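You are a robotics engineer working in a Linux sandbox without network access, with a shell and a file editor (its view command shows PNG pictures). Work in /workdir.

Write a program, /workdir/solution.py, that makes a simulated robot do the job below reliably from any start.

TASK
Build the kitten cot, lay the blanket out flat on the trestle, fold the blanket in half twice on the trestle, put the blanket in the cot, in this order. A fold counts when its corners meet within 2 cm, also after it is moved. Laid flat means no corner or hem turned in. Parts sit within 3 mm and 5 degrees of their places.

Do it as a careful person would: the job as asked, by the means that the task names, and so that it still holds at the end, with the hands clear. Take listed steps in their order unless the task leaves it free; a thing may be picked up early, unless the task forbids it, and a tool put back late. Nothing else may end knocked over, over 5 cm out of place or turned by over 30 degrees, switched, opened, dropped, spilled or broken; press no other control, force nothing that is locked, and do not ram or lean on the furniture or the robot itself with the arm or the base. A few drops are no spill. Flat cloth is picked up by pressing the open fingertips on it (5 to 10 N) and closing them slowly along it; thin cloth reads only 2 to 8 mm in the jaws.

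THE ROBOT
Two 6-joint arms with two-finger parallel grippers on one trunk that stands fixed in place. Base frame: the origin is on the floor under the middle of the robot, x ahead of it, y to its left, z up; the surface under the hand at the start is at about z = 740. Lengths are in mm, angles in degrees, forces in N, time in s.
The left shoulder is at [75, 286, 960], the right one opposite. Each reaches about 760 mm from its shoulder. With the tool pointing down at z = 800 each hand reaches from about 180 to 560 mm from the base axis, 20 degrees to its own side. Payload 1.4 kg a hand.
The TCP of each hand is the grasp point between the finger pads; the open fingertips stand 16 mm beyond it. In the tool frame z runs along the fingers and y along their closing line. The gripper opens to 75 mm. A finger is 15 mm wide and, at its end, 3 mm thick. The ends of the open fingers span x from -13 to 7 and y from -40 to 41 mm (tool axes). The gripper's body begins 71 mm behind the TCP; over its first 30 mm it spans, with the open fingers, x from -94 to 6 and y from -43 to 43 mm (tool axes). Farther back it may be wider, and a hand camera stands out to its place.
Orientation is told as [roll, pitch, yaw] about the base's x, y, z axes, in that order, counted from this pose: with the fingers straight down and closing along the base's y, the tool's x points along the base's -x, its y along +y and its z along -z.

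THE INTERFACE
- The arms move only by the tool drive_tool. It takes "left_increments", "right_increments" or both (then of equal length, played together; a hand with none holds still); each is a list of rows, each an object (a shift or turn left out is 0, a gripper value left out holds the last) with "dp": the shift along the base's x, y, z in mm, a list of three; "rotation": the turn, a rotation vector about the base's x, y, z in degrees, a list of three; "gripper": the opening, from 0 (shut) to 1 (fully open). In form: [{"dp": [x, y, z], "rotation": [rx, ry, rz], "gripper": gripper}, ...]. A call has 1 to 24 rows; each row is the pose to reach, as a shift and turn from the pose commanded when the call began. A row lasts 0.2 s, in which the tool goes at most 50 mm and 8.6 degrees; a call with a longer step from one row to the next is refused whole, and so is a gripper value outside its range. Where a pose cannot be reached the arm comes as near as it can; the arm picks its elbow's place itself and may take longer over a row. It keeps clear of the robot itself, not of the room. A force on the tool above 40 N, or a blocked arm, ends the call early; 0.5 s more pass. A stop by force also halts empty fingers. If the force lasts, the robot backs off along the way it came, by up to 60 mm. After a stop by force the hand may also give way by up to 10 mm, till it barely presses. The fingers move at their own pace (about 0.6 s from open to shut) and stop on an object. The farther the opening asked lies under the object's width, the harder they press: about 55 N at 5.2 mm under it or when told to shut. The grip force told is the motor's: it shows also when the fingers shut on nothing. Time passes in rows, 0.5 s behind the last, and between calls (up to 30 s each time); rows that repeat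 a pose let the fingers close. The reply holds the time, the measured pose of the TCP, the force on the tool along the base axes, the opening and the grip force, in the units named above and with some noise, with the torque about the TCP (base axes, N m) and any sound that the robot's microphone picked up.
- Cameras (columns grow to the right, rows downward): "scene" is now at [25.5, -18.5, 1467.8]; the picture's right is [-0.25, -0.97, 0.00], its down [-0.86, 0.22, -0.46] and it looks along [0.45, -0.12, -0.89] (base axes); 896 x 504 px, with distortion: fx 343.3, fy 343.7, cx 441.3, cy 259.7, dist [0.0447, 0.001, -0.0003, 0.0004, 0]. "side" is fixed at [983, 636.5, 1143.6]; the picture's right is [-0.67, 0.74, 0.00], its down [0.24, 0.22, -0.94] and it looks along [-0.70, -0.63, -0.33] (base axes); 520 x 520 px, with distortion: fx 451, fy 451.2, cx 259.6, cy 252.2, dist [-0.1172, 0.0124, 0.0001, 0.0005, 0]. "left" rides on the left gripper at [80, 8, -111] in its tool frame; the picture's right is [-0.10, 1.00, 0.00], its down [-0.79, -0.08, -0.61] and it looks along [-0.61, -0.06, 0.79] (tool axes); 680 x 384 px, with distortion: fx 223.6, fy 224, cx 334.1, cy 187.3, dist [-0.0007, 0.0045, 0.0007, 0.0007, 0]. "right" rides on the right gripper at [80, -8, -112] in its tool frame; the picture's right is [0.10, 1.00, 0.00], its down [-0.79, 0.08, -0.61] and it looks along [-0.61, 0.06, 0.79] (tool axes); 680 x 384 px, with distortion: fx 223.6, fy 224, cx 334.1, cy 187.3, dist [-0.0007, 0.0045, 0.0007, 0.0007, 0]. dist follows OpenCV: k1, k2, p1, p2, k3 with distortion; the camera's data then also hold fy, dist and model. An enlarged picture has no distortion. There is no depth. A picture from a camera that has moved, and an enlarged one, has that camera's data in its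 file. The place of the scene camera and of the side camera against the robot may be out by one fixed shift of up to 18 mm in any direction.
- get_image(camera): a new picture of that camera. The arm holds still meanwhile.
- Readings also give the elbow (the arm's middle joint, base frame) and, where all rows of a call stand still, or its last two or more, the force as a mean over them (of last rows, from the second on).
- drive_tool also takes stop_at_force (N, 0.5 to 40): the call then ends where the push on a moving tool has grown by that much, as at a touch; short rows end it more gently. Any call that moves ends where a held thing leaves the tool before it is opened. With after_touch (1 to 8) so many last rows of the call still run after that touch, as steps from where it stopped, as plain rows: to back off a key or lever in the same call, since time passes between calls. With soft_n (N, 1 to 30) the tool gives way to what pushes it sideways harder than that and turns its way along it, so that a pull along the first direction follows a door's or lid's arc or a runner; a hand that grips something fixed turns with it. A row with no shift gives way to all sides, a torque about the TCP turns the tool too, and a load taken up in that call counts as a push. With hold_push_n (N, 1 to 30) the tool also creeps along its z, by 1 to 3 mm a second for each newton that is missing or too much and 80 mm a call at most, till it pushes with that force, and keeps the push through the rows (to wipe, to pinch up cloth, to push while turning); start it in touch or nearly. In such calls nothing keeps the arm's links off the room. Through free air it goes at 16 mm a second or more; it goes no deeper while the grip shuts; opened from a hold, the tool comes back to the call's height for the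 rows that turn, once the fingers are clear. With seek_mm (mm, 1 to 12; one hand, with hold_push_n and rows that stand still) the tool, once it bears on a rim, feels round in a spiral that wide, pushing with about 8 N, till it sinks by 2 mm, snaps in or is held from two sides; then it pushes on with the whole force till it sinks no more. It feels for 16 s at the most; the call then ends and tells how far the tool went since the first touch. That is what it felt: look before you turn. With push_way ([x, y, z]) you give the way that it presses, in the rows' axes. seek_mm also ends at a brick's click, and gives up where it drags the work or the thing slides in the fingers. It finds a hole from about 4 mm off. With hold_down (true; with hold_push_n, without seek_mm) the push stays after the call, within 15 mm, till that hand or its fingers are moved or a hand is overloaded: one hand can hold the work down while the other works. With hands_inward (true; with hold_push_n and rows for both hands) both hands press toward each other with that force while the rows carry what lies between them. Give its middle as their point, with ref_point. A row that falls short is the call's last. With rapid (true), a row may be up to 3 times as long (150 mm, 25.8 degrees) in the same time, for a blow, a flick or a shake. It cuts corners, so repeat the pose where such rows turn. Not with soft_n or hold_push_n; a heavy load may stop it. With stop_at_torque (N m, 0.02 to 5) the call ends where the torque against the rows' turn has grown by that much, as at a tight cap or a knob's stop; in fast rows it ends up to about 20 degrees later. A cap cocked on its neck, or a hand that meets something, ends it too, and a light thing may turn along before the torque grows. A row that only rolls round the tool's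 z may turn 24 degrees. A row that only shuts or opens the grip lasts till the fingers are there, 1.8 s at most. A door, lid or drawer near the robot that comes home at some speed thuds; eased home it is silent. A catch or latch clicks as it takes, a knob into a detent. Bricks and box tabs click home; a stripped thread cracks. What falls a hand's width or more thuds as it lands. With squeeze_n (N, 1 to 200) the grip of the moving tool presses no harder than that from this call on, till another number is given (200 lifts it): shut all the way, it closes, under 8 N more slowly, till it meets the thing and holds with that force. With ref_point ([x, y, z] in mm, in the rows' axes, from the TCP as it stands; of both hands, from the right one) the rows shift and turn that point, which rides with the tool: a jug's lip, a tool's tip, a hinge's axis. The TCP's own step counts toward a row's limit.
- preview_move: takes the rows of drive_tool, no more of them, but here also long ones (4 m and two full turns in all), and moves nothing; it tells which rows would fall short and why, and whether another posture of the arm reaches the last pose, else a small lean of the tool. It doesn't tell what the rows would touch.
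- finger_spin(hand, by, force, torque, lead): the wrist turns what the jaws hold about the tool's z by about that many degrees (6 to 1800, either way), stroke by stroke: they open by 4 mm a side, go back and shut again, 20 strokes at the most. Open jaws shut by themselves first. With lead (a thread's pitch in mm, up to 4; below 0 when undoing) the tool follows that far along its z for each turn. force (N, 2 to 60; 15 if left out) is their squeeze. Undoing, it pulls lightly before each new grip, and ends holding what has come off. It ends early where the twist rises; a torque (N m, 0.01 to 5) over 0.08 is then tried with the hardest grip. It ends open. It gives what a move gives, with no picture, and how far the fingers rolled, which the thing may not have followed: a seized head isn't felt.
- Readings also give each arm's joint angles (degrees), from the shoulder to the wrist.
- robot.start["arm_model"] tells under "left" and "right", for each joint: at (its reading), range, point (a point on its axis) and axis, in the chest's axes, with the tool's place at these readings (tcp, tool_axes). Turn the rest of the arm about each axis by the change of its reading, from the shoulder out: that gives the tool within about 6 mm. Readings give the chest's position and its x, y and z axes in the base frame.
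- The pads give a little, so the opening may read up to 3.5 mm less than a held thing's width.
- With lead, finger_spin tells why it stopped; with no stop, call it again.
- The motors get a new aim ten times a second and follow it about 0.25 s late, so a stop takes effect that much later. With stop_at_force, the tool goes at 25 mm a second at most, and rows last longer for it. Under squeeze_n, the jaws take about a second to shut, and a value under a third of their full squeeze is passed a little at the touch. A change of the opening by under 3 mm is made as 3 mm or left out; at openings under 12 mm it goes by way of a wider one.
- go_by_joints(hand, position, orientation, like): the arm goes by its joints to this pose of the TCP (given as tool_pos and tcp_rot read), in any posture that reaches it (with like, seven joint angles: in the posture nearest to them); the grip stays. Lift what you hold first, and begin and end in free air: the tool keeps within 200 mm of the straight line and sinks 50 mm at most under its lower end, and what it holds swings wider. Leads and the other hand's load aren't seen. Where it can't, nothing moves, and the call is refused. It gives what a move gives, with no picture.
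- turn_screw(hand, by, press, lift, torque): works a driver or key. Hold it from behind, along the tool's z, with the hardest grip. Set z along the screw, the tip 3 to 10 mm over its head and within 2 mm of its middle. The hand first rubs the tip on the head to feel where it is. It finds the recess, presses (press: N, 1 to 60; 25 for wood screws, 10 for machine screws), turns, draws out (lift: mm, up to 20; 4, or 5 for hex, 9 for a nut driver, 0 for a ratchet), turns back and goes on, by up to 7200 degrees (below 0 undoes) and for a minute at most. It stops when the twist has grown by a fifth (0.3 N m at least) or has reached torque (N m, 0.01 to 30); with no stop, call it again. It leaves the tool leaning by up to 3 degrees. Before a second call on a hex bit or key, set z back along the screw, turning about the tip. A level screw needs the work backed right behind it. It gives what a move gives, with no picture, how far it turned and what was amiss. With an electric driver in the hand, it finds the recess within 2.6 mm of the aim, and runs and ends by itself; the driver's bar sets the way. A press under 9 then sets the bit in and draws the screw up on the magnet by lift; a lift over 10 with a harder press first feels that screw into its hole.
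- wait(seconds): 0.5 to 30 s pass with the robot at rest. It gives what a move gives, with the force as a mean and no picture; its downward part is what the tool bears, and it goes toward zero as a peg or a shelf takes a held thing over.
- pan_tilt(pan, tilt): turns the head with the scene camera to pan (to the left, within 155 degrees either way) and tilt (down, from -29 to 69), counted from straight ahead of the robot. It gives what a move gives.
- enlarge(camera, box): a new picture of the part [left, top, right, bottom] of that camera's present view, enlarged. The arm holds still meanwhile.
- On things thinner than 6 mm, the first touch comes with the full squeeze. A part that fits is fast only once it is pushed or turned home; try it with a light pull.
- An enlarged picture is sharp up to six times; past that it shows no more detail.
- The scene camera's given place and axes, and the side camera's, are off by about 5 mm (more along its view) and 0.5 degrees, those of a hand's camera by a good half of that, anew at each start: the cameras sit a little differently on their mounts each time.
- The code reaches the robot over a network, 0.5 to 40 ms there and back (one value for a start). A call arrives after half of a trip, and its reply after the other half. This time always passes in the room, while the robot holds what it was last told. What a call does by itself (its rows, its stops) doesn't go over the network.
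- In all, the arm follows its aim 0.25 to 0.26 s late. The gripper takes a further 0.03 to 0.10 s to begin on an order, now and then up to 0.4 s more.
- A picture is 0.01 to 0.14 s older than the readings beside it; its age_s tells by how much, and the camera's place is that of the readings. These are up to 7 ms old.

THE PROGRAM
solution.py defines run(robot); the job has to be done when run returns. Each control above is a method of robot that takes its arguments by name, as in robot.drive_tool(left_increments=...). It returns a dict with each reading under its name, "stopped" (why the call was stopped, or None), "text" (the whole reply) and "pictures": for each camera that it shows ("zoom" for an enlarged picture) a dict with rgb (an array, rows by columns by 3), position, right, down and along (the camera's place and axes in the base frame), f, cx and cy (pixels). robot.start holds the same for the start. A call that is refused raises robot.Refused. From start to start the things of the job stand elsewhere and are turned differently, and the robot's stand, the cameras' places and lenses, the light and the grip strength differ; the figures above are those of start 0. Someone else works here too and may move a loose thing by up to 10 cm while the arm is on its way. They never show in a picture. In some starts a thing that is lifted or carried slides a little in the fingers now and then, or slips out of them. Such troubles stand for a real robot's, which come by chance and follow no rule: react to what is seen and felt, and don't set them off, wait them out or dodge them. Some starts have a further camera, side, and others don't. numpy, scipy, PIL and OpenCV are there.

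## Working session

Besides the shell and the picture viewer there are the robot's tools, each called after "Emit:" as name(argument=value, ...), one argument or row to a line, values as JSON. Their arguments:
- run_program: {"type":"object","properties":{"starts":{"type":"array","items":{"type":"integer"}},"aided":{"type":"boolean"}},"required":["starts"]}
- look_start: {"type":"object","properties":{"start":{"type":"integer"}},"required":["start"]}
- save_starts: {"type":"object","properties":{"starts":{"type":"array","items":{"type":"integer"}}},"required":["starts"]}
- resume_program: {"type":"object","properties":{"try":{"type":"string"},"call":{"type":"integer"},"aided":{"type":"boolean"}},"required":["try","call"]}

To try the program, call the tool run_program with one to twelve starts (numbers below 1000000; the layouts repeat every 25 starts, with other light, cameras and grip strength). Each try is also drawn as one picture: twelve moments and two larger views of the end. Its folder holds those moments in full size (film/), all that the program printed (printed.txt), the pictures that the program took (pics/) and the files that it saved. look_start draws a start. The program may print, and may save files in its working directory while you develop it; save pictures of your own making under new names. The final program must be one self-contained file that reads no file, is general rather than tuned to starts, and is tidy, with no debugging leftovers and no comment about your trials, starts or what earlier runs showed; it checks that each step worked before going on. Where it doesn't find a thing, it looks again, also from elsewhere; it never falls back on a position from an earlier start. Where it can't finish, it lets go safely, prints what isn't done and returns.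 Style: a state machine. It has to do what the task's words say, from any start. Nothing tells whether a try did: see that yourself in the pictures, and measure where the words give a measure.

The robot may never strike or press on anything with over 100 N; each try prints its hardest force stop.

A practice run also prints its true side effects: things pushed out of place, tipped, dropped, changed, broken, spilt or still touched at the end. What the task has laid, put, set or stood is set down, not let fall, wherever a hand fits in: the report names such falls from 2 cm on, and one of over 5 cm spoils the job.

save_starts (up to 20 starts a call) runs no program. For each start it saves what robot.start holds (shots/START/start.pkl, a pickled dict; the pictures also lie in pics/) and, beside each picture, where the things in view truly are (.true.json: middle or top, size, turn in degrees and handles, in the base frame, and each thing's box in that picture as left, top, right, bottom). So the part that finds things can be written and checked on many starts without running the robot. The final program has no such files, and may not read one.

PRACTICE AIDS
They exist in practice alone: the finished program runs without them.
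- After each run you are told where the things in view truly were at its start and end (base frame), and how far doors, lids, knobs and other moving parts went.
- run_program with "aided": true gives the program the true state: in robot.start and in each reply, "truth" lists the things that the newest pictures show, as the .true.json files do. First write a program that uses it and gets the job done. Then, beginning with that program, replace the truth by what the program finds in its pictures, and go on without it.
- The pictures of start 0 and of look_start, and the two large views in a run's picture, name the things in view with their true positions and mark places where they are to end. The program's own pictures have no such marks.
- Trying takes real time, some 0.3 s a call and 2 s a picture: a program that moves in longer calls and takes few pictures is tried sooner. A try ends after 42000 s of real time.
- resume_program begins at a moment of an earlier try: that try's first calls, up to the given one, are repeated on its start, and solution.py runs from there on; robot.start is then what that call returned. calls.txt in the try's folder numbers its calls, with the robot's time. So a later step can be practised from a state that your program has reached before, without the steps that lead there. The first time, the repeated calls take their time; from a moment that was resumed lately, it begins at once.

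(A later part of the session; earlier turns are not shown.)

```bash
cd /workdir && cat src/e_survey.py
```

```text
# ---------------------------------------------------------------- finding the things

HAND_MARKS = np.array([(0, 38, 0), (0, -38, 0), (86, 0, -120)], float)
RESTS = [np.array(q, float) for q in ((135, 35, 55, 80, 0, 0), (-15, 5, 80, 75, 0, 0), (100, -12, 95, 80, 0, 0))]


def rest_pose(hand, which=0):
    return tool_pose(hand, RESTS[which] * (SIDE[hand], 1, 1, 1, 1, 1))


def colour_masks(picture):
    red, blue = tints(picture.rgb)
    light = cv2.GaussianBlur(picture.rgb[..., 1], (0, 0), 0.8)
    green = (red < -0.11) & (blue > -0.42) & (blue < -0.04)
    level = np.median(light[green]) if green.any() else 100.0
    return {"green": green, "lawn": (red < 0) & (blue < -0.45),
            "wood": (red > 0.13) & (red < 0.5) & (blue < -0.3),
            "cloth": (red > 0.17) & (blue > -0.14) & (red + blue > 0.17),
            "white": (np.abs(red - 0.02) < 0.11) & (blue > -0.26) & (light > min(1.05 * level, 150))}


def largest(mask, share=1.0):
    """The largest patch of a mask, with those that have a given share of its size."""
    labels = ndimage.label(mask)[0]
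    sizes = np.bincount(labels.ravel(), mask.ravel())
    return (sizes >= max(share * sizes.max(), 1))[labels]


def opened(mask, size):
    return cv2.morphologyEx(mask.view(np.uint8), cv2.MORPH_OPEN, np.ones((size, size), np.uint8)).view(bool)


class Outline:
    """The blanket's silhouette, laid onto the trestle: points 2 mm apart, counter-clockwise."""

    def __init__(self, picture, on_table, needed=True, level=TABLE_Z + 4):
        self.picture, self.points = picture, np.zeros((0, 3))
        mask = opened(colour_masks(picture)["cloth"], 3).view(np.uint8)
        mask = cv2.morphologyEx(mask, cv2.MORPH_CLOSE, np.ones((3, 3), np.uint8))
        rims = [picture.on_level(rim[:, 0], level) for rim in
                cv2.findContours(mask, cv2.RETR_EXTERNAL, cv2.CHAIN_APPROX_NONE)[0] if len(rim) > 60]
        rims = [rim for rim in rims if on_table(rim).mean() > 0.5 and abs(enclosed(rim)) > 8000]
        if rims:
            rim = max(rims, key=lambda rim: abs(enclosed(rim)))
            rim = ndimage.gaussian_filter1d(rim if enclosed(rim) > 0 else rim[::-1], 1.5, axis=0, mode="wrap")
            rim = np.r_[rim, rim[:1]]
            run = np.r_[0, np.cumsum(norm(np.diff(rim, axis=0)))]
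            self.points = np.stack([np.interp(np.arange(0, run[-1] - 1, 2.0), run, c) for c in rim.T], 1)
            self.area = enclosed(self.points)
        elif needed:
            raise Trouble("the blanket is not in sight")

    def tips(self):
        """The points where the outline sticks out, the most corner-like first."""
        points, tips = self.points, []
        bend = turning(points, 12)
        for index in np.flatnonzero((bend == ndimage.maximum_filter1d(bend, 21, mode="wrap")) & (bend > 35)):
            near = (index + np.arange(-4, 5)) % len(points)
            tips.append(Tip(points, near[np.argmax(turning(points, 4)[near])]))
        return sorted(tips, key=lambda tip: -tip.score)


class Tip:
    """A point of an outline, with the two edges that meet there and how much it looks like a true corner."""

    def __init__(self, points, index):
        self.index, self.point = index, points[index]
        arms = [points[(index + way * np.arange(2, 16)) % len(points)] for way in (1, -1)]
        self.edges = unit([arm[-4:].mean(0) - arm[:4].mean(0) for arm in arms])
        self.inward = heading(self.edges.sum(0))
        self.angle = np.degrees(np.arccos(self.edges[0] @ self.edges[1]))
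        self.bow = max(np.abs(np.cross(edge, arm - arm.mean(0))[:, 2]).max() for edge, arm in zip(self.edges, arms))
        self.score = np.exp(-((self.angle - 88) / 22) ** 2 - (self.bow / 1.5) ** 2)


def turning(points, span):
    """By how many degrees a closed line turns left over a span of points on either side."""
    before, after = points - np.roll(points, span, 0), np.roll(points, -span, 0) - points
    return np.degrees(np.arctan2(np.cross(before, after)[:, 2], (before * after).sum(1)))


def enclosed(points):
    return np.cross(points, np.roll(points, -1, 0))[:, 2].sum() / 2


class Scene:
    """Where the things of the job are, as far as they have been seen."""

    def __init__(self, rig):
        self.rig = rig
        self.table = self.table_size = self.cot = self.leaflet = self.rack = self.heap = None
        self.boards, self.sightings = {}, {hand: [] for hand in HANDS}

    def boxes(self, *left_out):
        items = [(pose, np.concatenate(BOARDS[name])) for name, pose in self.boards.items() if name not in left_out]
        if self.cot is not None and "cot" not in left_out:
            items += [(self.cot, part) for part in COT_BOXES]
        if self.heap is not None and "blanket" not in left_out:
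            items.append(self.heap)
        if self.rack is not None and "rack" not in left_out:
            items.append((self.rack, RACK))
        if self.leaflet is not None and "leaflet" not in left_out:
            items.append((self.leaflet @ frame(turn(EX, -26.6)), block((-210, 210), (0, 110), (0, 297))))
        return BODY + Boxes(items + ([] if "table" in left_out else TABLE_TOP.items))

    def rest(self, hands=HANDS, which=0):
        self.rig.travel({hand: rest_pose(hand, which) for hand in hands}, self.boxes())

    def step_aside(self, hands, points):
        """Moves arms as little as it takes for the head camera to see the points."""
        rig, goals = self.rig, {}
        for hand in hands:
            if sight(rig.view.eye, points, rig.balls(hand)).min() > 12:
                continue
            now = rig.posture(hand)
            joints = np.array([(SIDE[hand] * swing, *bends, 0, np.clip(now[5] + SIDE[hand] * swing - now[0], -100, 100))
                               for swing in range(-40, 146, 5)
                               for bends in ((-12, 110, 70), (10, 95, 65), (35, 60, 70), (60, 30, 60))], float)
            balls = arm_balls(hand, joints)
            costs = (np.abs(joints - now).max(1) + 6 * np.maximum(15 - sight(rig.view.eye, points, balls).min(1), 0)
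                     + 1e3 * (np.minimum(clearance(balls, self.boxes()), between(balls, rig.balls(OTHER[hand]))) < 35))
            goals[hand] = tool_pose(hand, joints[np.argmin(costs)])
        if goals:
            rig.travel(goals, self.boxes())

    def balance_colours(self):
        """Scales the colours so that the robot's own grey beam has none."""
        view = self.rig.view
        pixels = view.pixels(block(np.linspace(60, 135, 12), np.linspace(-200, 200, 40), [900]))
        colour = np.median(sample(cv2.blur(view.rgb, (5, 5)), pixels[view.shows(pixels, 3)]), 0)
        if np.isfinite(colour).all():
            self.rig.gains = self.rig.gains * np.clip(colour[1] / colour, 0.8, 1.25)

    def find_table(self, view):
        top = largest(opened(colour_masks(view)["green"], 5), 0.06)
        if top.sum() < 0.04 * top.size:
            return False
        rim = np.concatenate(cv2.findContours(top.view(np.uint8), cv2.RETR_EXTERNAL, cv2.CHAIN_APPROX_NONE)[0])
        centre, size, angle = cv2.minAreaRect(view.on_level(rim[:, 0], TABLE_Z)[:, :2].astype(np.float32))
        angle += 90 * (size[0] > size[1])
        angle += 180 * (toward(angle)[:2] @ centre < 0)
        self.table, self.table_size = frame(turn(EZ, angle), at_height(centre, TABLE_Z)), np.sort(size)
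        return True

    def face_table(self):
        """Turns the head to the trestle, where it then stays."""
        rig = self.rig
        for pan in (None, 0, 50, -50):
            if pan is not None:
                rig.reading = rig.robot.pan_tilt(pan=pan, tilt=55)
            if self.find_table(rig.look()):
                ahead = unit(at_height(self.table[:3, 3], 0)) + self.table[:3, 0]
                rig.reading = rig.robot.pan_tilt(pan=float(heading(ahead)) - 4, tilt=55)
                if self.find_table(rig.look()):
                    return
        raise Trouble("the trestle is not in sight")

    def places(self, step, inset):
        x, y = self.table_size / 2 - inset
        return apply(self.table, block(np.arange(-x, x, step), np.arange(-y, y, step), [0]))

    def evidence(self, colour, hidden=()):
        """+1 where the head camera shows a colour, -1 where it shows another, 0 where it can't tell."""
        view = self.rig.view
        masks = colour_masks(view)
        against = np.any([mask for name, mask in masks.items() if name not in (colour, "wood")], 0)
        unseen = fill(view, [BEAM, *hidden])
        for hand in HANDS:
            unseen |= shade(view, self.rig.balls(hand), 6)
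            shoulder, elbow = arm_points(hand, self.rig.joints(hand))[0][:2]
            unseen |= shade(view, (np.linspace(shoulder, elbow, 8), np.full(8, 40)))
        return (masks[colour].astype(np.float32) - against) * ~unseen

    def find_cot(self):
        """Measures the cot where it was last seen, or else searches the trestle for it."""
        for guess in (self.cot, None):
            if guess is None:
                guess, _ = search_shape(self.rig.look(), COT, self.evidence("wood"), self.places(30, 120),
                                        np.arange(0, 180, 10))
                old = self.table[:3, 0] if self.cot is None else self.cot[:3, 1]
                guess = guess @ frame(turn(EZ, 180 * (guess[:3, 1] @ old < 0)))
            picture = self.rig.close_up(apply(guess, np.concatenate(COT)), 8)
            loose = (2, 20) if self.cot is None else ((0.3, 0.3, 5), (20, 20, 2))
            for reach in (30, 10):
                guess, support = fit_shape([picture], COT, guess, wooden, reach, loose)
            trace("cot", guess[:3, 3], heading(guess[:3, 0]), support)
            if support > 0.5:
                self.cot = guess
                return
        raise Trouble("the cot is not in sight")

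    def level_camera(self):
        """Corrects the head camera so that the cot stands level on the trestle."""
        rig = self.rig
        change = shift(rig.view.eye) @ frame(turn(np.degrees(np.cross(self.cot[:3, 2], EZ)))) @ shift(-rig.view.eye)
        change = shift(0, 0, TABLE_Z - (change @ self.cot)[2, 3]) @ change
        rig.correction, rig.view.pose, self.cot = (change @ pose for pose in (rig.correction, rig.view.pose, self.cot))

    def find_leaflet(self):
        view = self.rig.view
        yaws = heading(self.table[:3, 0]) - 90 + np.arange(-48, 49, 8)
        pose, score = search_shape(view, LEAFLET, self.evidence("white"), self.places(25, 130), yaws)
        if score > 0.4:
            for reach in (40, 12):
                pose, support = fit_shape([view], LEAFLET, pose, colourless, reach, ((0.1, 0.1, 5), (20, 20, 0.5)))
            trace("leaflet", pose[:3, 3], heading(pose[:3, 0]), score, support)
            self.leaflet = pose

    def find_rack(self, names):
        """Finds the rack by the boards that still stand in it."""
        parts = [apply(RACK_SLOT[name], part) for name in names for part in BOARDS[name]]
        hidden = [] if self.leaflet is None else [apply(self.leaflet, LEAFLET[0] * (1.04, 1.1, 1.03) + (0, -8, 0))]
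        hidden += [apply(pose, part) for name, pose in self.boards.items() if name not in names for part in BOARDS[name]]
        view = self.rig.view
        evidence = self.evidence("white", hidden)
        evidence *= fill(view, [apply(self.table, block(*[(-s / 2 + 8, s / 2 - 8) for s in self.table_size], [0]))])
        places = self.places(14, 60)
        near = cv2.dilate(opened(evidence > 0, 2).view(np.uint8), np.ones((31, 31), np.uint8))
        places = places[sample(near, view.pixels(places + 50 * EZ)) > 0]
        if not len(places):
            return False
        pose, score = search_shape(view, parts, evidence, places, np.arange(0, 360, 6))
        picture = self.rig.close_up(apply(pose, np.concatenate(parts)), 8)
        for reach in (14, 5):
            pose, support = fit_shape([picture], parts, pose, colourless, reach, ((0.2, 0.2, 4), (15, 15, 1)))
        trace("rack", pose[:3, 3], heading(pose[:3, 0]), score, support)
        if support > 0.55:
            self.rack = pose
            self.boards.update({name: pose @ RACK_SLOT[name] for name in names})
        return support > 0.55

    def seek_rack(self, names):
        for which in range(len(RESTS)):
            if which:
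                self.rest(which=which)
                self.rig.look()
            if self.find_rack(names):
                return
        raise Trouble("the boards are not in sight")

    def see_hand(self, hand, reach):
        """The pose of a hand as the head camera sees it, or None."""
        rig = self.rig
        pose = rig.pose(hand)
        parts, rest = gripper_shape(hand, rig.gap(hand))
        picture = rig.close_up(apply(pose, np.concatenate(parts)), 16)
        for reach in (reach, reach / 2, 5):
            pose, support = fit_shape([picture], parts, pose, dark_grey, reach, (3, 8),
                                      [apply(pose, part) for part in rest])
        trace("hand", hand, pose[:3, 3] - rig.pose(hand)[:3, 3], support)
        return pose if support > 0.65 else None

    def showing_postures(self, hand, count):
        """Varied postures over the work in which the head camera sees the fingers and the hand's camera."""
        rig, eye, rng = self.rig, self.rig.view.eye, np.random.default_rng(count)
        spots = apply(self.table, rng.uniform((-330, -480, 60), (60, 420, 230), (40000, 3)))
        turns = Rotation.from_euler("xyz", rng.uniform(-1, 1, (len(spots), 3)) * (50, 60, 130), True).as_matrix()
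        poses = frame(turns @ DOWN, spots)
        joints, slack = rig.solve(hand, poses)
        joints, poses = joints[slack > 12], poses[slack > 12]
        marks = apply(poses, HAND_MARKS)
        behind = eye + (marks - eye) * (eye[2] - TABLE_Z) / (eye[2] - marks[..., 2:])
        facing = np.einsum("nij,ni->nj", poses[:, :3, :3], unit(eye - poses[:, :3, 3]))
        centres, radii = arm_balls(hand, joints, fingers=False)
        joints = joints[self.on_table(behind, 40).all(1)
                        & ((behind[..., 0] > 240) | (np.abs(behind[..., 1]) > 620)).all(1)
                        & (facing[:, 2] > -0.75) & (np.abs(facing[:, 1]) < 0.75)
                        & (sight(eye, behind, (centres[:, :-2], radii[:-2])).min(1) > 22)
                        & (sight(eye, behind, rig.balls(OTHER[hand])).min(1) > 30)
                        & (clearance(arm_balls(hand, joints), self.boxes()) > 40)]
        spread = np.c_[joints[:, 3:] * (1, 1, 0.5), tool_pose(hand, joints)[:, :3, 3] / 3]
        chosen = [np.argmin(norm(spread - spread.mean(0)))]
        while len(chosen) < count:
            nearest = np.min([norm(spread - spread[i]) for i in chosen], 0)
            chosen.append(np.argsort(nearest)[int(0.97 * len(nearest))])
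        trace("postures", hand, len(joints))
        tour = [rig.joints(hand)]
        while chosen:
            tour.append(joints[chosen.pop(int(np.argmin(np.abs(joints[chosen] - tour[-1]).max(1))))])
        return tour[1:]

    def check_hand(self, hand, reach=14):
        """Adds a sighting of a hand, if there is one to be had, and refits its arm's calibration."""
        rig, seen = self.rig, self.see_hand(hand, reach)
        if seen is None:
            return
        marks = apply(seen, HAND_MARKS)
        self.sightings[hand].append((rig.told(hand), marks))
        told, marks = map(np.array, zip(*self.sightings[hand]))
        rays = unit(marks - rig.view.eye)

        def misses(values):
            error = apply(tool_pose(hand, Calibration(hand, values).joints(told)), HAND_MARKS) - marks - 3.0 * rays
            error -= 0.7 * rays * (error * rays).sum(-1, keepdims=True)
            return np.r_[np.ravel(error / (1 + (error / 3) ** 2) ** 0.25) / 1.5, values / Calibration.SPREAD]

        fit = optimize.least_squares(misses, rig.calibration[hand].values, x_scale=Calibration.SPREAD)
        trace("calibration", hand, len(told), fit.x[:9], fit.cost)
        aim = rig.calibration[hand].told(rig.posture(hand))
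        rig.calibration[hand] = Calibration(hand, fit.x)
        rig.goal[hand] = tool_pose(hand, rig.calibration[hand].joints(aim))

    def calibrate(self):
        """Shows each hand to the head camera in several postures."""
        rig = self.rig
        for hand in HANDS:
            for count in (7, 10):
                if len(self.sightings[hand]) < 5:
                    for posture in self.showing_postures(hand, count):
                        rig.travel({hand: tool_pose(hand, posture)}, self.boxes(), {hand: 75}, more=True)
                        rig.stay([hand])
                        self.check_hand(hand, 40 if len(self.sightings[hand]) < 3 else 20)
            if len(self.sightings[hand]) < 4:
                raise Trouble("the %s hand was not seen well enough" % hand)
            self.rest([hand], 2)

    def find_blanket(self):
        """The blanket's outline, from a close-up of where it was or else from a search of the trestle."""
        rig = self.rig
        for search in (self.heap is None, True):
            if search:
                around = Outline(rig.look(), self.on_table).points
            else:
                around = apply(self.heap[0], self.heap[1] * (1, 1, 0))
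            picture = rig.close_up(around, 14)
            outline = Outline(picture, self.on_table, search)
            if len(outline.points) and picture.shows(picture.pixels(outline.points), 3).all():
                break
        self.expect_blanket(outline.points)
        return outline

    def expect_blanket(self, points):
        centre, size, angle = cv2.minAreaRect(np.asarray(points)[:, :2].astype(np.float32))
        self.heap = (frame(turn(EZ, angle), at_height(centre, TABLE_Z)),
                     block(*[(-s / 2, s / 2) for s in size], (0, 75)))

    def on_table(self, points, inset=0.0):
        return (np.abs(apply(inverse(self.table), points)[..., :2]) < self.table_size / 2 - inset).all(-1)

    def survey(self):
        self.balance_colours()
        self.rest()
        self.face_table()
        self.find_cot()
        self.level_camera()
        self.find_table(self.rig.view)
        self.find_leaflet()
        self.find_blanket()
        self.seek_rack(list(BOARDS))
        self.rest(which=2)
        self.calibrate()
```

```bash
cd /workdir && cat src/g_cloth.py dev/lib.py; cat dev/lg.sh dev/sheet.py dev/mos.py
```

```text
# ---------------------------------------------------------------- handling the blanket

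LONG, SHORT = 510.0, 390.0


def trailing(length, laid, friction=0.45):
    """How far beyond a cloth's free end, and how high, it is held so that a part of it lies taut."""
    pull, hanging = friction * laid + 1e-3, length - laid
    return laid + pull * np.arcsinh(hanging / pull), np.hypot(hanging, pull) - pull


class Cloth:
    """Pinches, carries and lays the blanket."""

    def __init__(self, rig, scene):
        self.rig, self.scene = rig, scene
        self.flips, self.spot = {}, None
        self.P = dict(opening=60, press=7, pivot=20, back=5, rows=7, taut=0)

    def at(self, away, left, up=0.0):
        return apply(self.spot, (away, left, up))

    def way(self, degrees=0.0):
        return heading(self.spot[:3, 0]) + degrees

    def room(self, points):
        """How far points on the trestle are from its edges, from the things on it and from being hidden."""
        scene, eye = self.scene, self.rig.view.eye
        edges = (scene.table_size / 2 - 8 - np.abs(apply(inverse(scene.table), points)[..., :2])).min(-1)
        over_beam = eye + (points - eye) * (eye[2] - 899) / (eye[2] - TABLE_Z)
        return np.minimum.reduce([edges, scene.boxes("table", "blanket").distance(points + 10 * EZ),
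                                  BODY.distance(over_beam) + 5])

    def choose_spot(self):
        scene = self.scene
        cover = block(np.linspace(-SHORT / 2, SHORT / 2, 10), np.linspace(-LONG / 2, LONG / 2, 12), [0])
        spots = scene.table @ np.concatenate([frame(turn(EZ, yaw), block(np.arange(-190, -60, 8), np.arange(-80, 200, 8), [0]))
                                              for yaw in range(-15, 16, 3)])
        room = self.room(apply(spots, cover)).min(1)
        scores = np.minimum(room, 20 + room / 3) - 0.1 * norm(spots[:, :2, 3] - (300, 0))
        self.spot = spots[np.argmax(scores)]
        trace("spot", self.spot[:3, 3], self.way(), room[np.argmax(scores)])

    def look(self):
        region = apply(self.spot, block(np.linspace(-190, 210, 5), np.linspace(-265, 265, 6), [0]))
        self.scene.expect_blanket(region)
        self.scene.step_aside([hand for hand in HANDS if hand not in self.flips], region)
        outline = self.scene.find_blanket()
        trace("blanket", outline.area / LONG / SHORT, outline=outline)
        return outline

    def plan(self, stations, flips=None):
        paths, flips, cost = plan_paths(self.rig, stations, self.scene.boxes("table", "blanket"), flips)
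        if not np.isfinite(cost): trace("plan", WHY[-6:])
        WHY.clear()
        if not np.isfinite(cost):
            raise Trouble("the blanket is out of reach")
        return paths, flips

    def pinch(self, targets):
        """Presses the open fingertips on the cloth at (point, inward heading) and closes them slowly."""
        rig, stations, P = self.rig, {}, self.P
        for hand, (point, inward) in targets.items():
            point = at_height(point, TABLE_Z) + P["pivot"] * toward(inward)
            stations[hand] = [Station(point + up * EZ, inward, 0, care, choices, P["opening"], 6, P["back"])
                              for up, care, choices in ((95, (0.4, 0.2, 0.4), FREE), (2, (1, 0.7, 4), LEVEL))]
        paths, flips = self.plan(stations)
        rig.travel({hand: path[0] for hand, path in paths.items()}, self.scene.boxes(),
                   dict.fromkeys(paths, P["opening"]), more=True)
        rig.move({hand: shift(22 * EZ) @ path[1] for hand, path in paths.items()})
        rig.move({hand: path[1] for hand, path in paths.items()}, bias=rig.sag(paths), more=True)
        free = {hand: rig.bias[hand] for hand in paths}
        rig.stay(paths, bias={hand: rig.lean(hand, -P["press"] * EZ) for hand in paths}, rows=2)
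        trace("pressed", [(tip(rig.pose(h)) - tip(rig.goal[h]), rig.goal[h][:3, 2]) for h in paths])
        rig.move({hand: shift(-2 * EZ) @ path[1] for hand, path in paths.items()},
                 dict.fromkeys(paths, (P["opening"], 8)), rows=P["rows"], more=True)
        rig.stay(paths, dict.fromkeys(paths, 0), rows=2, more=True)
        rig.move({hand: path[0] for hand, path in paths.items()}, bias=free)
        trace("pinched", [rig.gap(hand) for hand in paths], hands=list(paths))
        self.flips.update({hand: flips[hand] for hand in paths if rig.gap(hand) > 0.8})
        return all(hand in self.flips for hand in paths)

    def carry(self, stations, **options):
        self.rig.move(self.plan(stations, self.flips)[0], **options)
        if not options.get("more") and any(self.rig.gap(hand) < 0.8 for hand in stations):
            raise Trouble("the blanket slipped out")

    def line(self, course, **options):
        """Stations for both hands from rows of (away, span, up)."""
        return {hand: [Station(self.at(away, SIDE[hand] * span / 2, up), self.way(), care=(0.2, 0.2, 0.2), **options)
                       for away, span, up in course] for hand in HANDS}

    def span(self):
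        return norm(tip(self.rig.pose("left")) - tip(self.rig.pose("right")))

    def stretch(self, away, span, up):
        """Parts the hands until the cloth between them is taut, and gives its length."""
        rig = self.rig
        self.carry(self.line([(away, span, up)]))
        while span - self.span() < 22 and span < 640:
            span += 40
            rig.move({hand: shift(20 * SIDE[hand] * self.spot[:3, 1]) @ rig.goal[hand] for hand in HANDS})
        trace("taut", span, self.span(), hands=["scene"])
        return self.span()

    def let_go(self, hands, outward=None):
        rig = self.rig
        rig.stay(hands, dict.fromkeys(hands, 40), rows=3, more=True)
        stations = {}
        for hand in hands:
            closing = heading(rig.goal[hand][:3, 1]) + 180 * self.flips[hand]
            point = tip(rig.goal[hand]) + (0 if outward is None else 15 * toward(outward[hand]))
            stations[hand] = [Station(point + up * EZ, closing, care=(0.3, 0.1, 0.1), opening=40, margin=2) for up in (30, 100)]
        rig.move(self.plan(stations, self.flips)[0])
        for hand in hands:
            del self.flips[hand]

    def grab(self, choose):
        for _ in range(3):
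            targets = {hand: target for hand, target in choose(self.look()).items() if hand not in self.flips}
            if self.pinch(targets):
                return
        raise Trouble("the fingers got no hold of the blanket")

    def open_out(self, first):
        second = OTHER[first]
        side = SIDE[second]

        def outermost(outline):
            best = max(outline.tips(), key=lambda t: norm(t.point - outline.points.mean(0)) - 0.25 * t.point[0])
            return {first: (best.point, heading(outline.points[norm(outline.points - best.point) < 70].mean(0) - best.point))}

        self.grab(outermost)
        start = tip(self.rig.goal[first])
        self.carry({first: [Station(point, self.way(), care=(0.1, 0.15, 0.15)) for point in [
            at_height((start + self.at(0, 0)) / 2, TABLE_Z + 300), self.at(-70, 170 * side, 650), self.at(-60, 60 * side, 590),
            self.at(-40, -90 * side, 490), self.at(0, -250 * side, 330)]]})

        def tail(outline):
            best = max(outline.tips(), key=lambda t: t.point @ toward(self.way(105 * side)))
            return {second: (best.point, best.inward)}

        self.grab(tail)
        length = self.stretch(120, max(self.span(), 500), 400)
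        self.carry(self.line([(120, length, 340), (50, length, 290), (-60, length, 210), (-110, length - 20, 160)]), more=True)
        self.carry({first: [Station(self.at(-160, -220 * side, 40), self.way(), care=(0.1, 0.2, 0.2))]}, more=True)
        self.let_go([first])

        def apex(outline):
            held = tip(self.rig.pose(second))
            def distance(t):
                away, left, _ = (t.point - held) @ self.spot[:3, :3]
                return np.hypot(left, away + held[2] - TABLE_Z - 40)
            trace("apex", [(round(distance(t)), round(t.score, 2)) for t in outline.tips()])
            best = max(outline.tips(), key=lambda t: (t.score + 0.02) * np.exp(-((distance(t) - LONG + 15) / 50) ** 2))
            return {first: (best.point, best.inward)}

        self.grab(apex)

    def lay_out(self):
        length = min(self.stretch(150, 440, 450) + self.P["taut"], LONG)
        far = SHORT / 2 + 10
        stations = self.line([(far, length, SHORT + 10)] + [(far - run, length, up) for run, up in (
            trailing(SHORT - 15, laid) for laid in (20, 80, 160, 250))])
        for hand in HANDS:
            stations[hand].append(Station(self.at(-SHORT / 2 + 18, SIDE[hand] * length / 2, 10), self.way(-30 * SIDE[hand]),
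                                          care=(0.4, 0.5, 0.5), opening=20, margin=3))
        self.carry({hand: course[:1] for hand, course in stations.items()})
        trace("hanging", hands=["side", "scene"])
        self.carry({hand: course[1:] for hand, course in stations.items()})
        trace("laid", hands=["left", "right"])
        self.let_go(HANDS, {hand: self.way(135 * SIDE[hand]) for hand in HANDS})
import glob,json,os,sys,pickle,time
for _f in sorted(glob.glob('/workdir/src/*.py')):
    exec(compile(open(_f).read(),_f,'exec'))
from PIL import Image
np.set_printoptions(precision=1,suppress=True,linewidth=170)
def load(path):
    d=json.load(open(path[:-4]+'.json')); d['rgb']=np.array(Image.open(path).convert('RGB'))
    p=Picture(d); p.path=path; return p
def save(path,img): Image.fromarray(np.asarray(img).astype(np.uint8)).save(path)
def mosaic(imgs,cols,path='/tmp/m.png',w=None):
    imgs=[np.dstack([i]*3) if i.ndim==2 else i for i in imgs]
    if w: imgs=[cv2.resize(i,(w,int(i.shape[0]*w/i.shape[1])),interpolation=cv2.INTER_AREA) for i in imgs]
    h=max(i.shape[0] for i in imgs);w=max(i.shape[1] for i in imgs);rows=-(-len(imgs)//cols)
    m=np.zeros((h*rows,w*cols,3),np.uint8)
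    for k,i in enumerate(imgs): m[h*(k//cols):h*(k//cols)+i.shape[0],w*(k%cols):w*(k%cols)+i.shape[1]]=i
    save(path,m)
def label(img,t,at=(4,14)):
    cv2.putText(img,str(t),at,0,0.5,(0,0,0),3);cv2.putText(img,str(t),at,0,0.5,(255,255,0),1);return img
def truth(s):
    d={}
    for s2 in (s%25,s%25+25):
        for f in glob.glob(f'/workdir/shots/{s2}/pics/*.true.json'):
            for o in json.load(open(f))['things']: d[o['name']]=o
    return d
import re
def start_no(): return int(re.search(r'start(\d+)',os.getcwd()).group(1))
def log(*a):
    with open('log.txt','a') as f: print(*a,file=f)
class Spy:
    """dev wrapper: logs every call and keeps truth"""
    def __init__(s,robot):
        s._r=robot; s.start=robot.start; s.Refused=robot.Refused; s.T={o['name']:o for o in robot.start.get('truth',[])}; s.n=0; s.t0=time.time()
        s.f=open('calls.pkl','wb'); SPY[0]=s; s.t=0
    def __getattr__(s,name):
        def call(**k):
            r=getattr(s._r,name)(**k); s.n+=1; s.t=r.get('t',s.t)
            s.T.update({o['name']:o for o in r.get('truth',[])})
            pickle.dump((s.n,name,k,{a:b for a,b in r.items() if a!='pictures'},time.time()-s.t0),s.f); s.f.flush()
            extra=[l for l in r['text'].split('\n') if not re.match(r'(t:|left_|right_|chest|head pan|taken|\S+ joints allow|[\d.]+ times)',l)]
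            if extra or r['stopped']: log('   #',s.n,name,r.get('t'),extra)
            return r
        return call
def box(c,size,yaw=0):
    return np.array([np.array(c)+turn(EZ,yaw)@(np.array(s)*size/2) for s in itertools.product((-1,1),repeat=3)])
def calls(d):
    out=[];f=open(d+'/calls.pkl','rb')
    try:
        while True: out.append(pickle.load(f))
    except Exception: return out
def pic(d):
    p=Picture.__new__(Picture); p.__dict__=dict(d); return p
def draw(p,parts,pose,img=None,col=(255,255,0),covers=()):
    img=u8(p) if img is None else img
    for u in outline(p,parts,pose,covers)[1]: cv2.circle(img,tuple((u*16).astype(int)),12,col,-1,cv2.LINE_AA,4)
    return img

def u8(p): return np.clip(p.rgb,0,255).astype(np.uint8)
SPY=[None]; _k=[0]
def fmt(x):
    if isinstance(x,(float,np.floating)): return f'{x:.2f}'
    return str(x)
def trace(*a,show=None,img=None,outline=None,hands=()):
    s=SPY[0]
    if s is None: print(*map(fmt,a)); return
    tag=''
    if outline is not None:
        img=show_outline(outline,s.T); pickle.dump((s.n,outline.points,s.T.get('blanket')),open(f'o{s.n:03d}.pkl','wb'))
    if hands and VERBOSE[0]:
        ims=[np.asarray(s.get_image(camera=h)['pictures'][h]['rgb']).astype(np.uint8) for h in hands if h in s.start['pictures']]
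        ims=[cv2.resize(i[120:384,190:490],(575,506),interpolation=cv2.INTER_CUBIC) if i.shape[0]==384 else cv2.resize(i,(506,506)) if i.shape[0]==520 else cv2.resize(i[:,150:750],(600,506)) for i in ims]
        img=np.concatenate(ims,1)
    if (outline is not None or hands) and 'blanket' in s.T: a=a+('TRUE',np.array(s.T['blanket']['own_corners']).astype(int).tolist(),s.T['blanket'].get('lies_open'))
    if show is not None or img is not None:
        _k[0]+=1; tag=f'd{_k[0]:03d}_{a[0]}.jpg'.replace(' ','_'); Image.fromarray(draw(*show) if img is None else img).save(tag,quality=88)
    log(f'[{s.n} t={s.t} r={time.time()-s.t0:.0f}]',*map(fmt,a),tag)
def show_outline(o,T=None,marks=()):
    p=o.picture; im=u8(p)
    for u in p.pixels(o.points[::2]): cv2.circle(im,tuple((u*16).astype(int)),10,(255,255,0),-1,cv2.LINE_AA,4)
    for t in o.tips():
        u=p.pixels(t.point); cv2.circle(im,tuple(u.astype(int)),5,(0,255,255),1); label(im,f'{t.score:.2f}',tuple(p.pixels(t.point-22*toward(t.inward)).astype(int)-(14,-4)))
    if T is not None and 'blanket' in T:
        for i,c in enumerate(T['blanket']['own_corners']):
            u=p.pixels(c).astype(int); cv2.drawMarker(im,tuple(u),(255,255,255),cv2.MARKER_CROSS,12,1); cv2.putText(im,str(i),tuple(u+(5,-5)),0,0.7,(255,255,255),2)
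    for m in marks: cv2.drawMarker(im,tuple(p.pixels(m).astype(int)),(0,0,255),cv2.MARKER_TILTED_CROSS,10,2)
    return im

VERBOSE=[True]
import traceback
def guard(f):
    def run(robot):
        try: f(Spy(robot))
        except Exception as e:
            tb=traceback.extract_tb(e.__traceback__); log('EXC',repr(e)[:300],[(t.name,t.lineno) for t in tb[1:]])
    return run
#!/bin/sh
# usage: lg.sh run [tail] [width]
for d in /workdir/runs/$1*; do echo "== ${d##*/}"; grep -v "] hand \|calibration \|postures\|] cot \[\|] leaflet \[\|] rack \[" $d/log.txt | sed 's/np.float64//g; s/array//g; s/ d[0-9]*_[a-z_0-9]*.jpg//; s/, /,/g; s/  */ /g' | cut -c1-${3:-200} | tail -${2:-30}; done
import sys,glob
from PIL import Image, ImageDraw
# usage: sheet.py height files... -> /tmp/m.png, packed in rows
h=int(sys.argv[1]); W=1900; x=y=0; out=[]
for f in sys.argv[2:]:
    i=Image.open(f).convert('RGB'); i=i.resize((int(i.width*h/i.height),h),Image.LANCZOS)
    ImageDraw.Draw(i).text((3,3),f.split('start')[-1].replace('.jpg',''),fill=(255,255,0),stroke_width=1,stroke_fill=(0,0,0),font_size=14)
    if x+i.width>W: x=0;y+=h+2
    out.append((i,x,y)); x+=i.width+3
m=Image.new('RGB',(W if y else x,y+h))
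for i,a,b in out: m.paste(i,(a,b))
m.save('/tmp/m.png')
import sys
from PIL import Image, ImageDraw
# usage: mos.py out cols width files...
out,cols,w=sys.argv[1],int(sys.argv[2]),int(sys.argv[3]); fs=sys.argv[4:]
ims=[Image.open(f).convert('RGB') for f in fs]
ims=[i.resize((w,int(i.height*w/i.width)),Image.LANCZOS) for i in ims]
h=max(i.height for i in ims); rows=(len(ims)+cols-1)//cols
m=Image.new('RGB',(w*cols,h*rows))
for k,i in enumerate(ims):
    ImageDraw.Draw(i).text((3,3),fs[k].split('/')[-1],fill=(255,255,0),stroke_width=1,stroke_fill=(0,0,0))
    m.paste(i,(w*(k%cols),h*(k//cols)))
m.save(out)
```

```bash
cd /workdir; sh dev/lg.sh 012 40 260
```

```text
== 012_start1
[44 t=77.1 r=87] spot [420.4 -29.9 740. ] -0.37 19.93 
[45 t=77.1 r=89] blanket 0.26 TRUE [[430,16,743],[577,16,752],[407,-172,749],[282,-104,743]] 0.25
[48 t=86.6 r=104] pressed [(([ 2.1, 2.1,-0.4]),([-0. ,-0.1,-1. ]))] 
[50 t=90.6 r=128] pinched [3.8] TRUE [[430,16,743],[577,16,752],[407,-173,749],[297,-98,831]] 0.26
[55 t=97.6 r=172] blanket 0.52 TRUE [[516,-101,743],[376,-100,743],[359,-320,754],[419,-273,1072]] 0.25
[58 t=105.5 r=209] pressed [(([-0.2,-0.9, 2.7]),([-0.1,-0.1,-1. ]))] 
[60 t=115.0 r=268] pinched [4.2] TRUE [[490,-60,743],[343,-61,746],[361,-320,754],[419,-273,1072]] 0.25
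[64 t=120.0 r=299] taut 580 541.29 TRUE [[544,136,946],[557,257,1018],[554,-186,840],[541,-295,1130]] 0.16
[68 t=128.8 r=359] blanket 0.34 TRUE [[353,165,743],[301,251,794],[459,-178,743],[295,-280,745]] 0.30
[68 t=128.8 r=359] apex [(475,(0.95)),(509,(0.5)),(475,(0.24)),(94,(0.01)),(169,(0.0)),(225,(0.0)),(210,(0.0)),(140,(0.0))] 
[70 t=133.1 r=389] pressed [(([ 1.6, 2.1,-1.7]),([-0. ,-0.1,-1. ]))] 
 # 71 drive_tool 136.4 ['stopped in row 7 (right hand): the held thing left the tool; the commanded pose is now the measured one']
EXC Trouble('a move was stopped: stopped in row 7 (right hand): the held thing left the tool; the commanded pose is now the measured one') [('run',7),('open_out',160),('grab',123),('pinch',80),('move',135),('play',109),('_send',131)]
== 012_start10
[41 t=67.6 r=79] spot [358.9 3.7 740. ] -0.21 4.00 
[42 t=67.6 r=81] blanket 0.25 TRUE [[328,-23,744],[468,27,755],[359,-96,789],[228,-168,743]] 0.23
[45 t=76.9 r=97] pressed [(([0.3,0.6,4.6]),([-0. ,-0.1,-1. ]))] 
[47 t=90.2 r=190] pinched [4.7] TRUE [[328,-23,743],[468,27,755],[335,-122,791],[218,-165,830]] 0.24
[52 t=97.8 r=239] blanket 0.42 TRUE [[323,-120,743],[387,-22,743],[377,-266,750],[347,-261,1061]] 0.22
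[54 t=104.6 r=280] pressed [(([0.7,0.4,2.4]),([-0.1, 0. ,-1. ]))] 
[56 t=118.6 r=373] pinched [5.6] TRUE [[325,-89,743],[397,31,743],[377,-266,750],[347,-261,1061]] 0.22
[59 t=122.4 r=399] taut 540 510.89 TRUE [[456,183,940],[462,262,1024],[484,-95,859],[469,-265,1119]] 0.14
[63 t=131.8 r=452] blanket 0.37 TRUE [[147,202,745],[237,198,792],[400,-101,743],[201,-209,743]] 0.36
[63 t=131.8 r=452] apex [(432,(0.94)),(458,(0.89)),(459,(0.71)),(50,(0.25)),(99,(0.01)),(221,(0.0)),(224,(0.0))] 
[65 t=138.2 r=479] pressed [(([1.6,0.2,5.5]),([-0.4,-0. ,-0.9]))] 
[67 t=146.7 r=527] pinched [4.3] TRUE [[150,206,743],[237,197,793],[404,-100,743],[202,-207,822]] 0.32
[71 t=151.8 r=551] taut 520 480.52 TRUE [[491,158,993],[499,190,1073],[539,-117,927],[501,-237,1165]] 0.12
[74 t=153.6 r=561] hanging TRUE [[540,163,939],[549,187,1021],[593,-131,867],[559,-221,1121]] 0.12
 # 75 drive_tool 158.0 ["right hand out of reach,approached as far as the arm can: row 18 (row 18: the arm would meet the robot's body; short by 5.0 mm and 1.0 degrees)"]
[77 t=158.0 r=587] laid TRUE [[205,156,742],[224,174,752],[441,-129,743],[179,-234,765]] 0.41
 # 78 drive_tool 161.0 ['stops so far: 1',"stopped in row 11 (right hand): the arm was blocked (arm near the robot's body); the commanded pose is now the measured one"]
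EXC Trouble("a move was stopped: stopped in row 11 (right hand): the arm was blocked (arm near the robot's body); the commanded pose is now the measured one") [('run',7),('lay_out',174),('let_go',116),('move',135),('play',109),('_send',131)]
== 012_start13
[44 t=74.2 r=85] spot [416.8 72.6 740. ] 0.44 20.26 
[45 t=74.2 r=86] blanket 0.26 TRUE [[366,67,743],[500,126,754],[414,-8,799],[269,-83,743]] 0.23
[48 t=84.5 r=98] pressed [(([-1.3, 2. ,-0.5]),([ 0. ,-0.1,-1. ]))] 
[50 t=94.0 r=156] pinched [7.8] TRUE [[366,67,743],[500,126,754],[399,-28,801],[277,-79,830]] 0.25
[55 t=101.5 r=200] blanket 0.58 TRUE [[360,-51,743],[426,168,743],[302,-217,775],[413,-183,1066]] 0.28
[57 t=107.9 r=233] pressed [(([ 3.4,-1.4, 2.4]),([-0.1,-0. ,-1. ]))] 
[59 t=111.8 r=264] pinched [5.0] TRUE [[356,-42,744],[417,176,805],[304,-218,777],[413,-183,1066]] 0.26
[64 t=117.6 r=302] taut 620 583.97 TRUE [[530,195,891],[596,336,1142],[549,-45,878],[535,-222,1129]] 0.16
[70 t=126.7 r=377] blanket 0.33 TRUE [[398,243,745],[344,394,856],[409,-44,747],[255,-163,747]] 0.30
[70 t=126.7 r=377] apex [(442,(0.89)),(532,(0.23)),(443,(0.06)),(226,(0.05)),(138,(0.0)),(240,(0.0)),(230,(0.0))] 
[72 t=131.2 r=413] pressed [(([ 1.2, 2.8,-2.4]),([-0. ,-0.1,-1. ]))] 
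[74 t=135.4 r=449] pinched [2.5] TRUE [[408,250,745],[331,401,855],[393,-29,848],[296,-156,743]] 0.31
[78 t=140.7 r=476] taut 520 491.11 TRUE [[483,353,948],[573,307,1117],[552,-176,1196],[592,-118,816]] 0.12
[81 t=142.3 r=485] hanging TRUE [[598,333,893],[626,305,1066],[605,-165,1149],[604,-130,760]] 0.15
[84 t=146.9 r=511] laid TRUE [[423,371,746],[289,294,756],[262,-160,770],[580,-119,744]] 0.69
[89 t=153.1 r=529] blanket 0.74 TRUE [[422,371,746],[293,297,749],[242,-175,752],[581,-118,745]] 0.73
[92 t=162.4 r=545] pressed [(([ 1.6,-2. , 7.7]),([-0.3, 0.2,-0.9])),(([-0.2, 1.9,-1.7]),([-0. ,-0.1,-1. ]))] 
[95 t=180.9 r=665] pinched [2.5,7.8] TRUE [[433,369,746],[268,312,830],[238,-174,854],[539,-132,745]] 0.69
[99 t=186.4 r=695] taut 520 486.02 TRUE [[619,319,841],[572,313,1209],[551,-203,1181],[553,-188,856]] 0.12
[102 t=187.8 r=704] hanging TRUE [[643,324,792],[623,305,1162],[606,-191,1135],[628,-181,805]] 0.17
[105 t=192.2 r=726] laid TRUE [[575,324,745],[248,306,759],[261,-184,772],[571,-194,745]] 0.85
[110 t=197.7 r=747] blanket 0.98 TRUE [[576,323,745],[197,321,749],[185,-177,749],[571,-194,745]] 0.96
== 012_start16
[43 t=73.5 r=84] spot [390.1 23.3 740. ] 0.44 -3.61 
[44 t=73.5 r=86] blanket 0.24 TRUE [[394,155,743],[506,173,753],[376,68,774],[251,5,743]] 0.22
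[47 t=82.8 r=99] pressed [(([0.6,3.1,1.5]),([-0. ,-0.1,-1. ]))] 
[49 t=91.8 r=167] pinched [6.6] TRUE [[394,155,743],[506,173,753],[358,49,781],[254,-3,837]] 0.23
[54 t=98.8 r=207] blanket 0.45 TRUE [[291,-106,743],[420,2,743],[448,-216,777],[380,-253,1072]] 0.27
[57 t=106.9 r=252] pressed [(([ 1.6,-1.4, 4.1]),([-0.1, 0. ,-1. ]))] 
[59 t=121.1 r=363] pinched [4.3] TRUE [[314,-102,743],[457,52,748],[448,-215,778],[380,-253,1071]] 0.28
[62 t=124.8 r=393] taut 540 516.07 TRUE [[508,170,906],[527,286,1040],[528,-99,868],[501,-261,1131]] 0.14
[66 t=135.0 r=466] blanket 0.36 TRUE [[219,233,743],[251,269,801],[396,-95,744],[225,-216,750]] 0.32
[66 t=135.0 r=466] apex [(424,(0.97)),(485,(0.96)),(59,(0.81)),(137,(0.44)),(473,(0.3)),(102,(0.09)),(217,(0.0)),(329,(0.0)),(230,(0.0))] 
[66 t=135.0 r=466] plan [('right',0,1,600,2),('right',1,1,319,3)] 
EXC Trouble('the blanket is out of reach') [('run',7),('open_out',160),('grab',123),('pinch',69),('plan',59)]
== 012_start18
[43 t=70.6 r=82] spot [407.8 0.9 740. ] -0.20 11.52 
[44 t=70.6 r=84] blanket 0.26 TRUE [[366,-48,747],[493,24,754],[411,-156,803],[278,-197,743]] 0.23
[47 t=80.7 r=98] pressed [(([-0.6, 1.2, 1.6]),([ 0.,-0.,-1.]))] 
[49 t=89.7 r=166] pinched [7.4] TRUE [[366,-48,746],[493,24,754],[399,-171,800],[289,-195,832]] 0.25
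[54 t=97.1 r=209] blanket 0.54 TRUE [[357,-133,743],[399,132,745],[335,-327,809],[406,-246,1065]] 0.27
[56 t=103.9 r=254] pressed [(([ 1.5,-1.7, 3.2]),([-0.1, 0. ,-1. ]))] 
[58 t=112.6 r=320] pinched [4.2] TRUE [[359,-132,743],[393,117,828],[319,-320,773],[406,-246,1065]] 0.27
[64 t=118.9 r=359] taut 660 628.25 TRUE [[522,79,845],[529,314,1136],[560,-90,913],[530,-310,1125]] 0.16
[68 t=128.4 r=420] blanket 0.33 TRUE [[397,34,743],[307,299,902],[394,-56,743],[237,-264,749]] 0.31
[68 t=128.4 r=420] apex [(359,(0.9)),(413,(0.82)),(570,(0.79)),(554,(0.08)),(472,(0.0)),(224,(0.0)),(233,(0.0))] 
[70 t=134.7 r=456] pressed [(([2.4,0.4,2.3]),([-0.3,-0. ,-0.9]))] 
[72 t=139.4 r=480] pinched [4.2] TRUE [[397,34,743],[307,299,902],[395,-56,743],[236,-245,844]] 0.29
[79 t=147.4 r=527] taut 640 613.46 TRUE [[519,79,903],[553,304,1182],[583,-88,952],[541,-295,1173]] 0.14
[82 t=149.0 r=537] hanging TRUE [[561,74,820],[609,258,1129],[667,-104,864],[597,-238,1131]] 0.20
[85 t=153.2 r=560] laid TRUE [[402,61,743],[242,254,752],[512,-96,743],[242,-231,760]] 0.43
[88 t=158.4 r=573] blanket 0.46 TRUE [[402,61,743],[220,261,748],[512,-96,743],[213,-263,750]] 0.44
[91 t=167.4 r=586] pressed [(([0.6,0. ,4.9]),([-0. ,-0.1,-1. ])),(([0.9,0.9,3.7]),([-0. ,-0.2,-1. ]))] 
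[94 t=176.5 r=657] pinched [5.4,2.6] TRUE [[401,62,743],[231,248,848],[496,-82,743],[235,-262,849]] 0.43
[101 t=184.3 r=701] taut 640 622.67 TRUE [[536,91,888],[543,301,1188],[569,-52,912],[543,-320,1183]] 0.17
[104 t=186.0 r=711] hanging TRUE [[537,111,802],[596,246,1135],[596,-56,815],[597,-263,1137]] 0.25
[107 t=190.0 r=735] laid TRUE [[371,137,743],[239,242,768],[515,-62,743],[242,-263,768]] 0.46
[110 t=194.9 r=753] blanket 0.48 TRUE [[371,137,743],[205,253,747],[515,-62,743],[219,-279,762]] 0.47
== 012_start22
[44 t=74.2 r=87] spot [390.3 27.3 740. ] -0.50 -3.95 
[45 t=74.2 r=89] blanket 0.22 TRUE [[435,126,743],[582,124,749],[436,60,787],[286,17,745]] 0.21
[48 t=83.9 r=104] pressed [(([1.2,2.9,2.1]),([-0. ,-0.1,-1. ]))] 
[50 t=88.6 r=137] pinched [5.8] TRUE [[435,126,743],[582,124,749],[413,24,772],[299,15,831]] 0.25
[55 t=95.7 r=181] blanket 0.55 TRUE [[330,-25,748],[257,42,743],[465,-281,773],[389,-223,1075]] 0.27
[58 t=103.4 r=225] pressed [(([ 0.9,-1.6, 6.4]),([-0.1,-0. ,-1. ]))] 
[60 t=111.5 r=275] pinched [4.8] TRUE [[317,43,764],[237,39,743],[462,-286,775],[389,-223,1075]] 0.29
[62 t=114.3 r=298] taut 500 471.46 TRUE [[465,198,1046],[487,320,919],[495,-174,824],[505,-211,1133]] 0.10
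[66 t=123.9 r=367] blanket 0.49 TRUE [[282,166,821],[424,293,784],[468,-175,743],[210,-166,767]] 0.50
[66 t=123.9 r=367] apex [(514,(0.9)),(101,(0.17)),(256,(0.01)),(421,(0.01)),(269,(0.0)),(286,(0.0)),(389,(0.0)),(433,(0.0)),(203,(0.0))] 
[68 t=128.3 r=397] pressed [(([ 1.3, 1.1,-1.6]),([-0.1,-0.1,-1. ]))] 
[70 t=132.5 r=428] pinched [3.3] TRUE [[282,164,822],[426,297,772],[451,-158,828],[238,-171,767]] 0.47
[76 t=139.5 r=477] taut 600 561.59 TRUE [[505,225,1119],[565,189,981],[542,-253,1178],[537,-44,878]] 0.15
[79 t=141.1 r=488] hanging TRUE [[553,210,1066],[594,198,907],[592,-226,1131],[578,-55,799]] 0.16
[79 t=141.1 r=488] plan [('right',0,3,600,-1)] 
EXC Trouble('the blanket is out of reach') [('run',7),('lay_out',172),('carry',86),('plan',59)]
```

```bash
cd /workdir && ls runs/012_start13 runs/012_start18 && python3 dev/sheet.py 300 runs/012_start13/d*blanket*.jpg runs/012_start13/d*hanging*.jpg runs/012_start13/d*taut*.jpg
```

```text
runs/012_start13:
calls.pkl
calls.txt
d001_blanket.jpg
d002_pinched.jpg
d003_blanket.jpg
d004_pinched.jpg
d005_taut.jpg
d006_blanket.jpg
d007_pinched.jpg
d008_taut.jpg
d009_hanging.jpg
d010_laid.jpg
d011_blanket.jpg
d012_pinched.jpg
d013_taut.jpg
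d014_hanging.jpg
d015_laid.jpg
d016_blanket.jpg
film
film.png
log.txt
o045.pkl
o055.pkl
o070.pkl
o089.pkl
o110.pkl
pics
printed.txt
solution.py

runs/012_start18:
calls.pkl
calls.txt
d001_blanket.jpg
d002_pinched.jpg
d003_blanket.jpg
d004_pinched.jpg
d005_taut.jpg
d006_blanket.jpg
d007_pinched.jpg
d008_taut.jpg
d009_hanging.jpg
d010_laid.jpg
d011_blanket.jpg
d012_pinched.jpg
d013_taut.jpg
d014_hanging.jpg
d015_laid.jpg
d016_blanket.jpg
film
film.png
log.txt
o044.pkl
o054.pkl
o068.pkl
o088.pkl
o110.pkl
pics
printed.txt
solution.py
```

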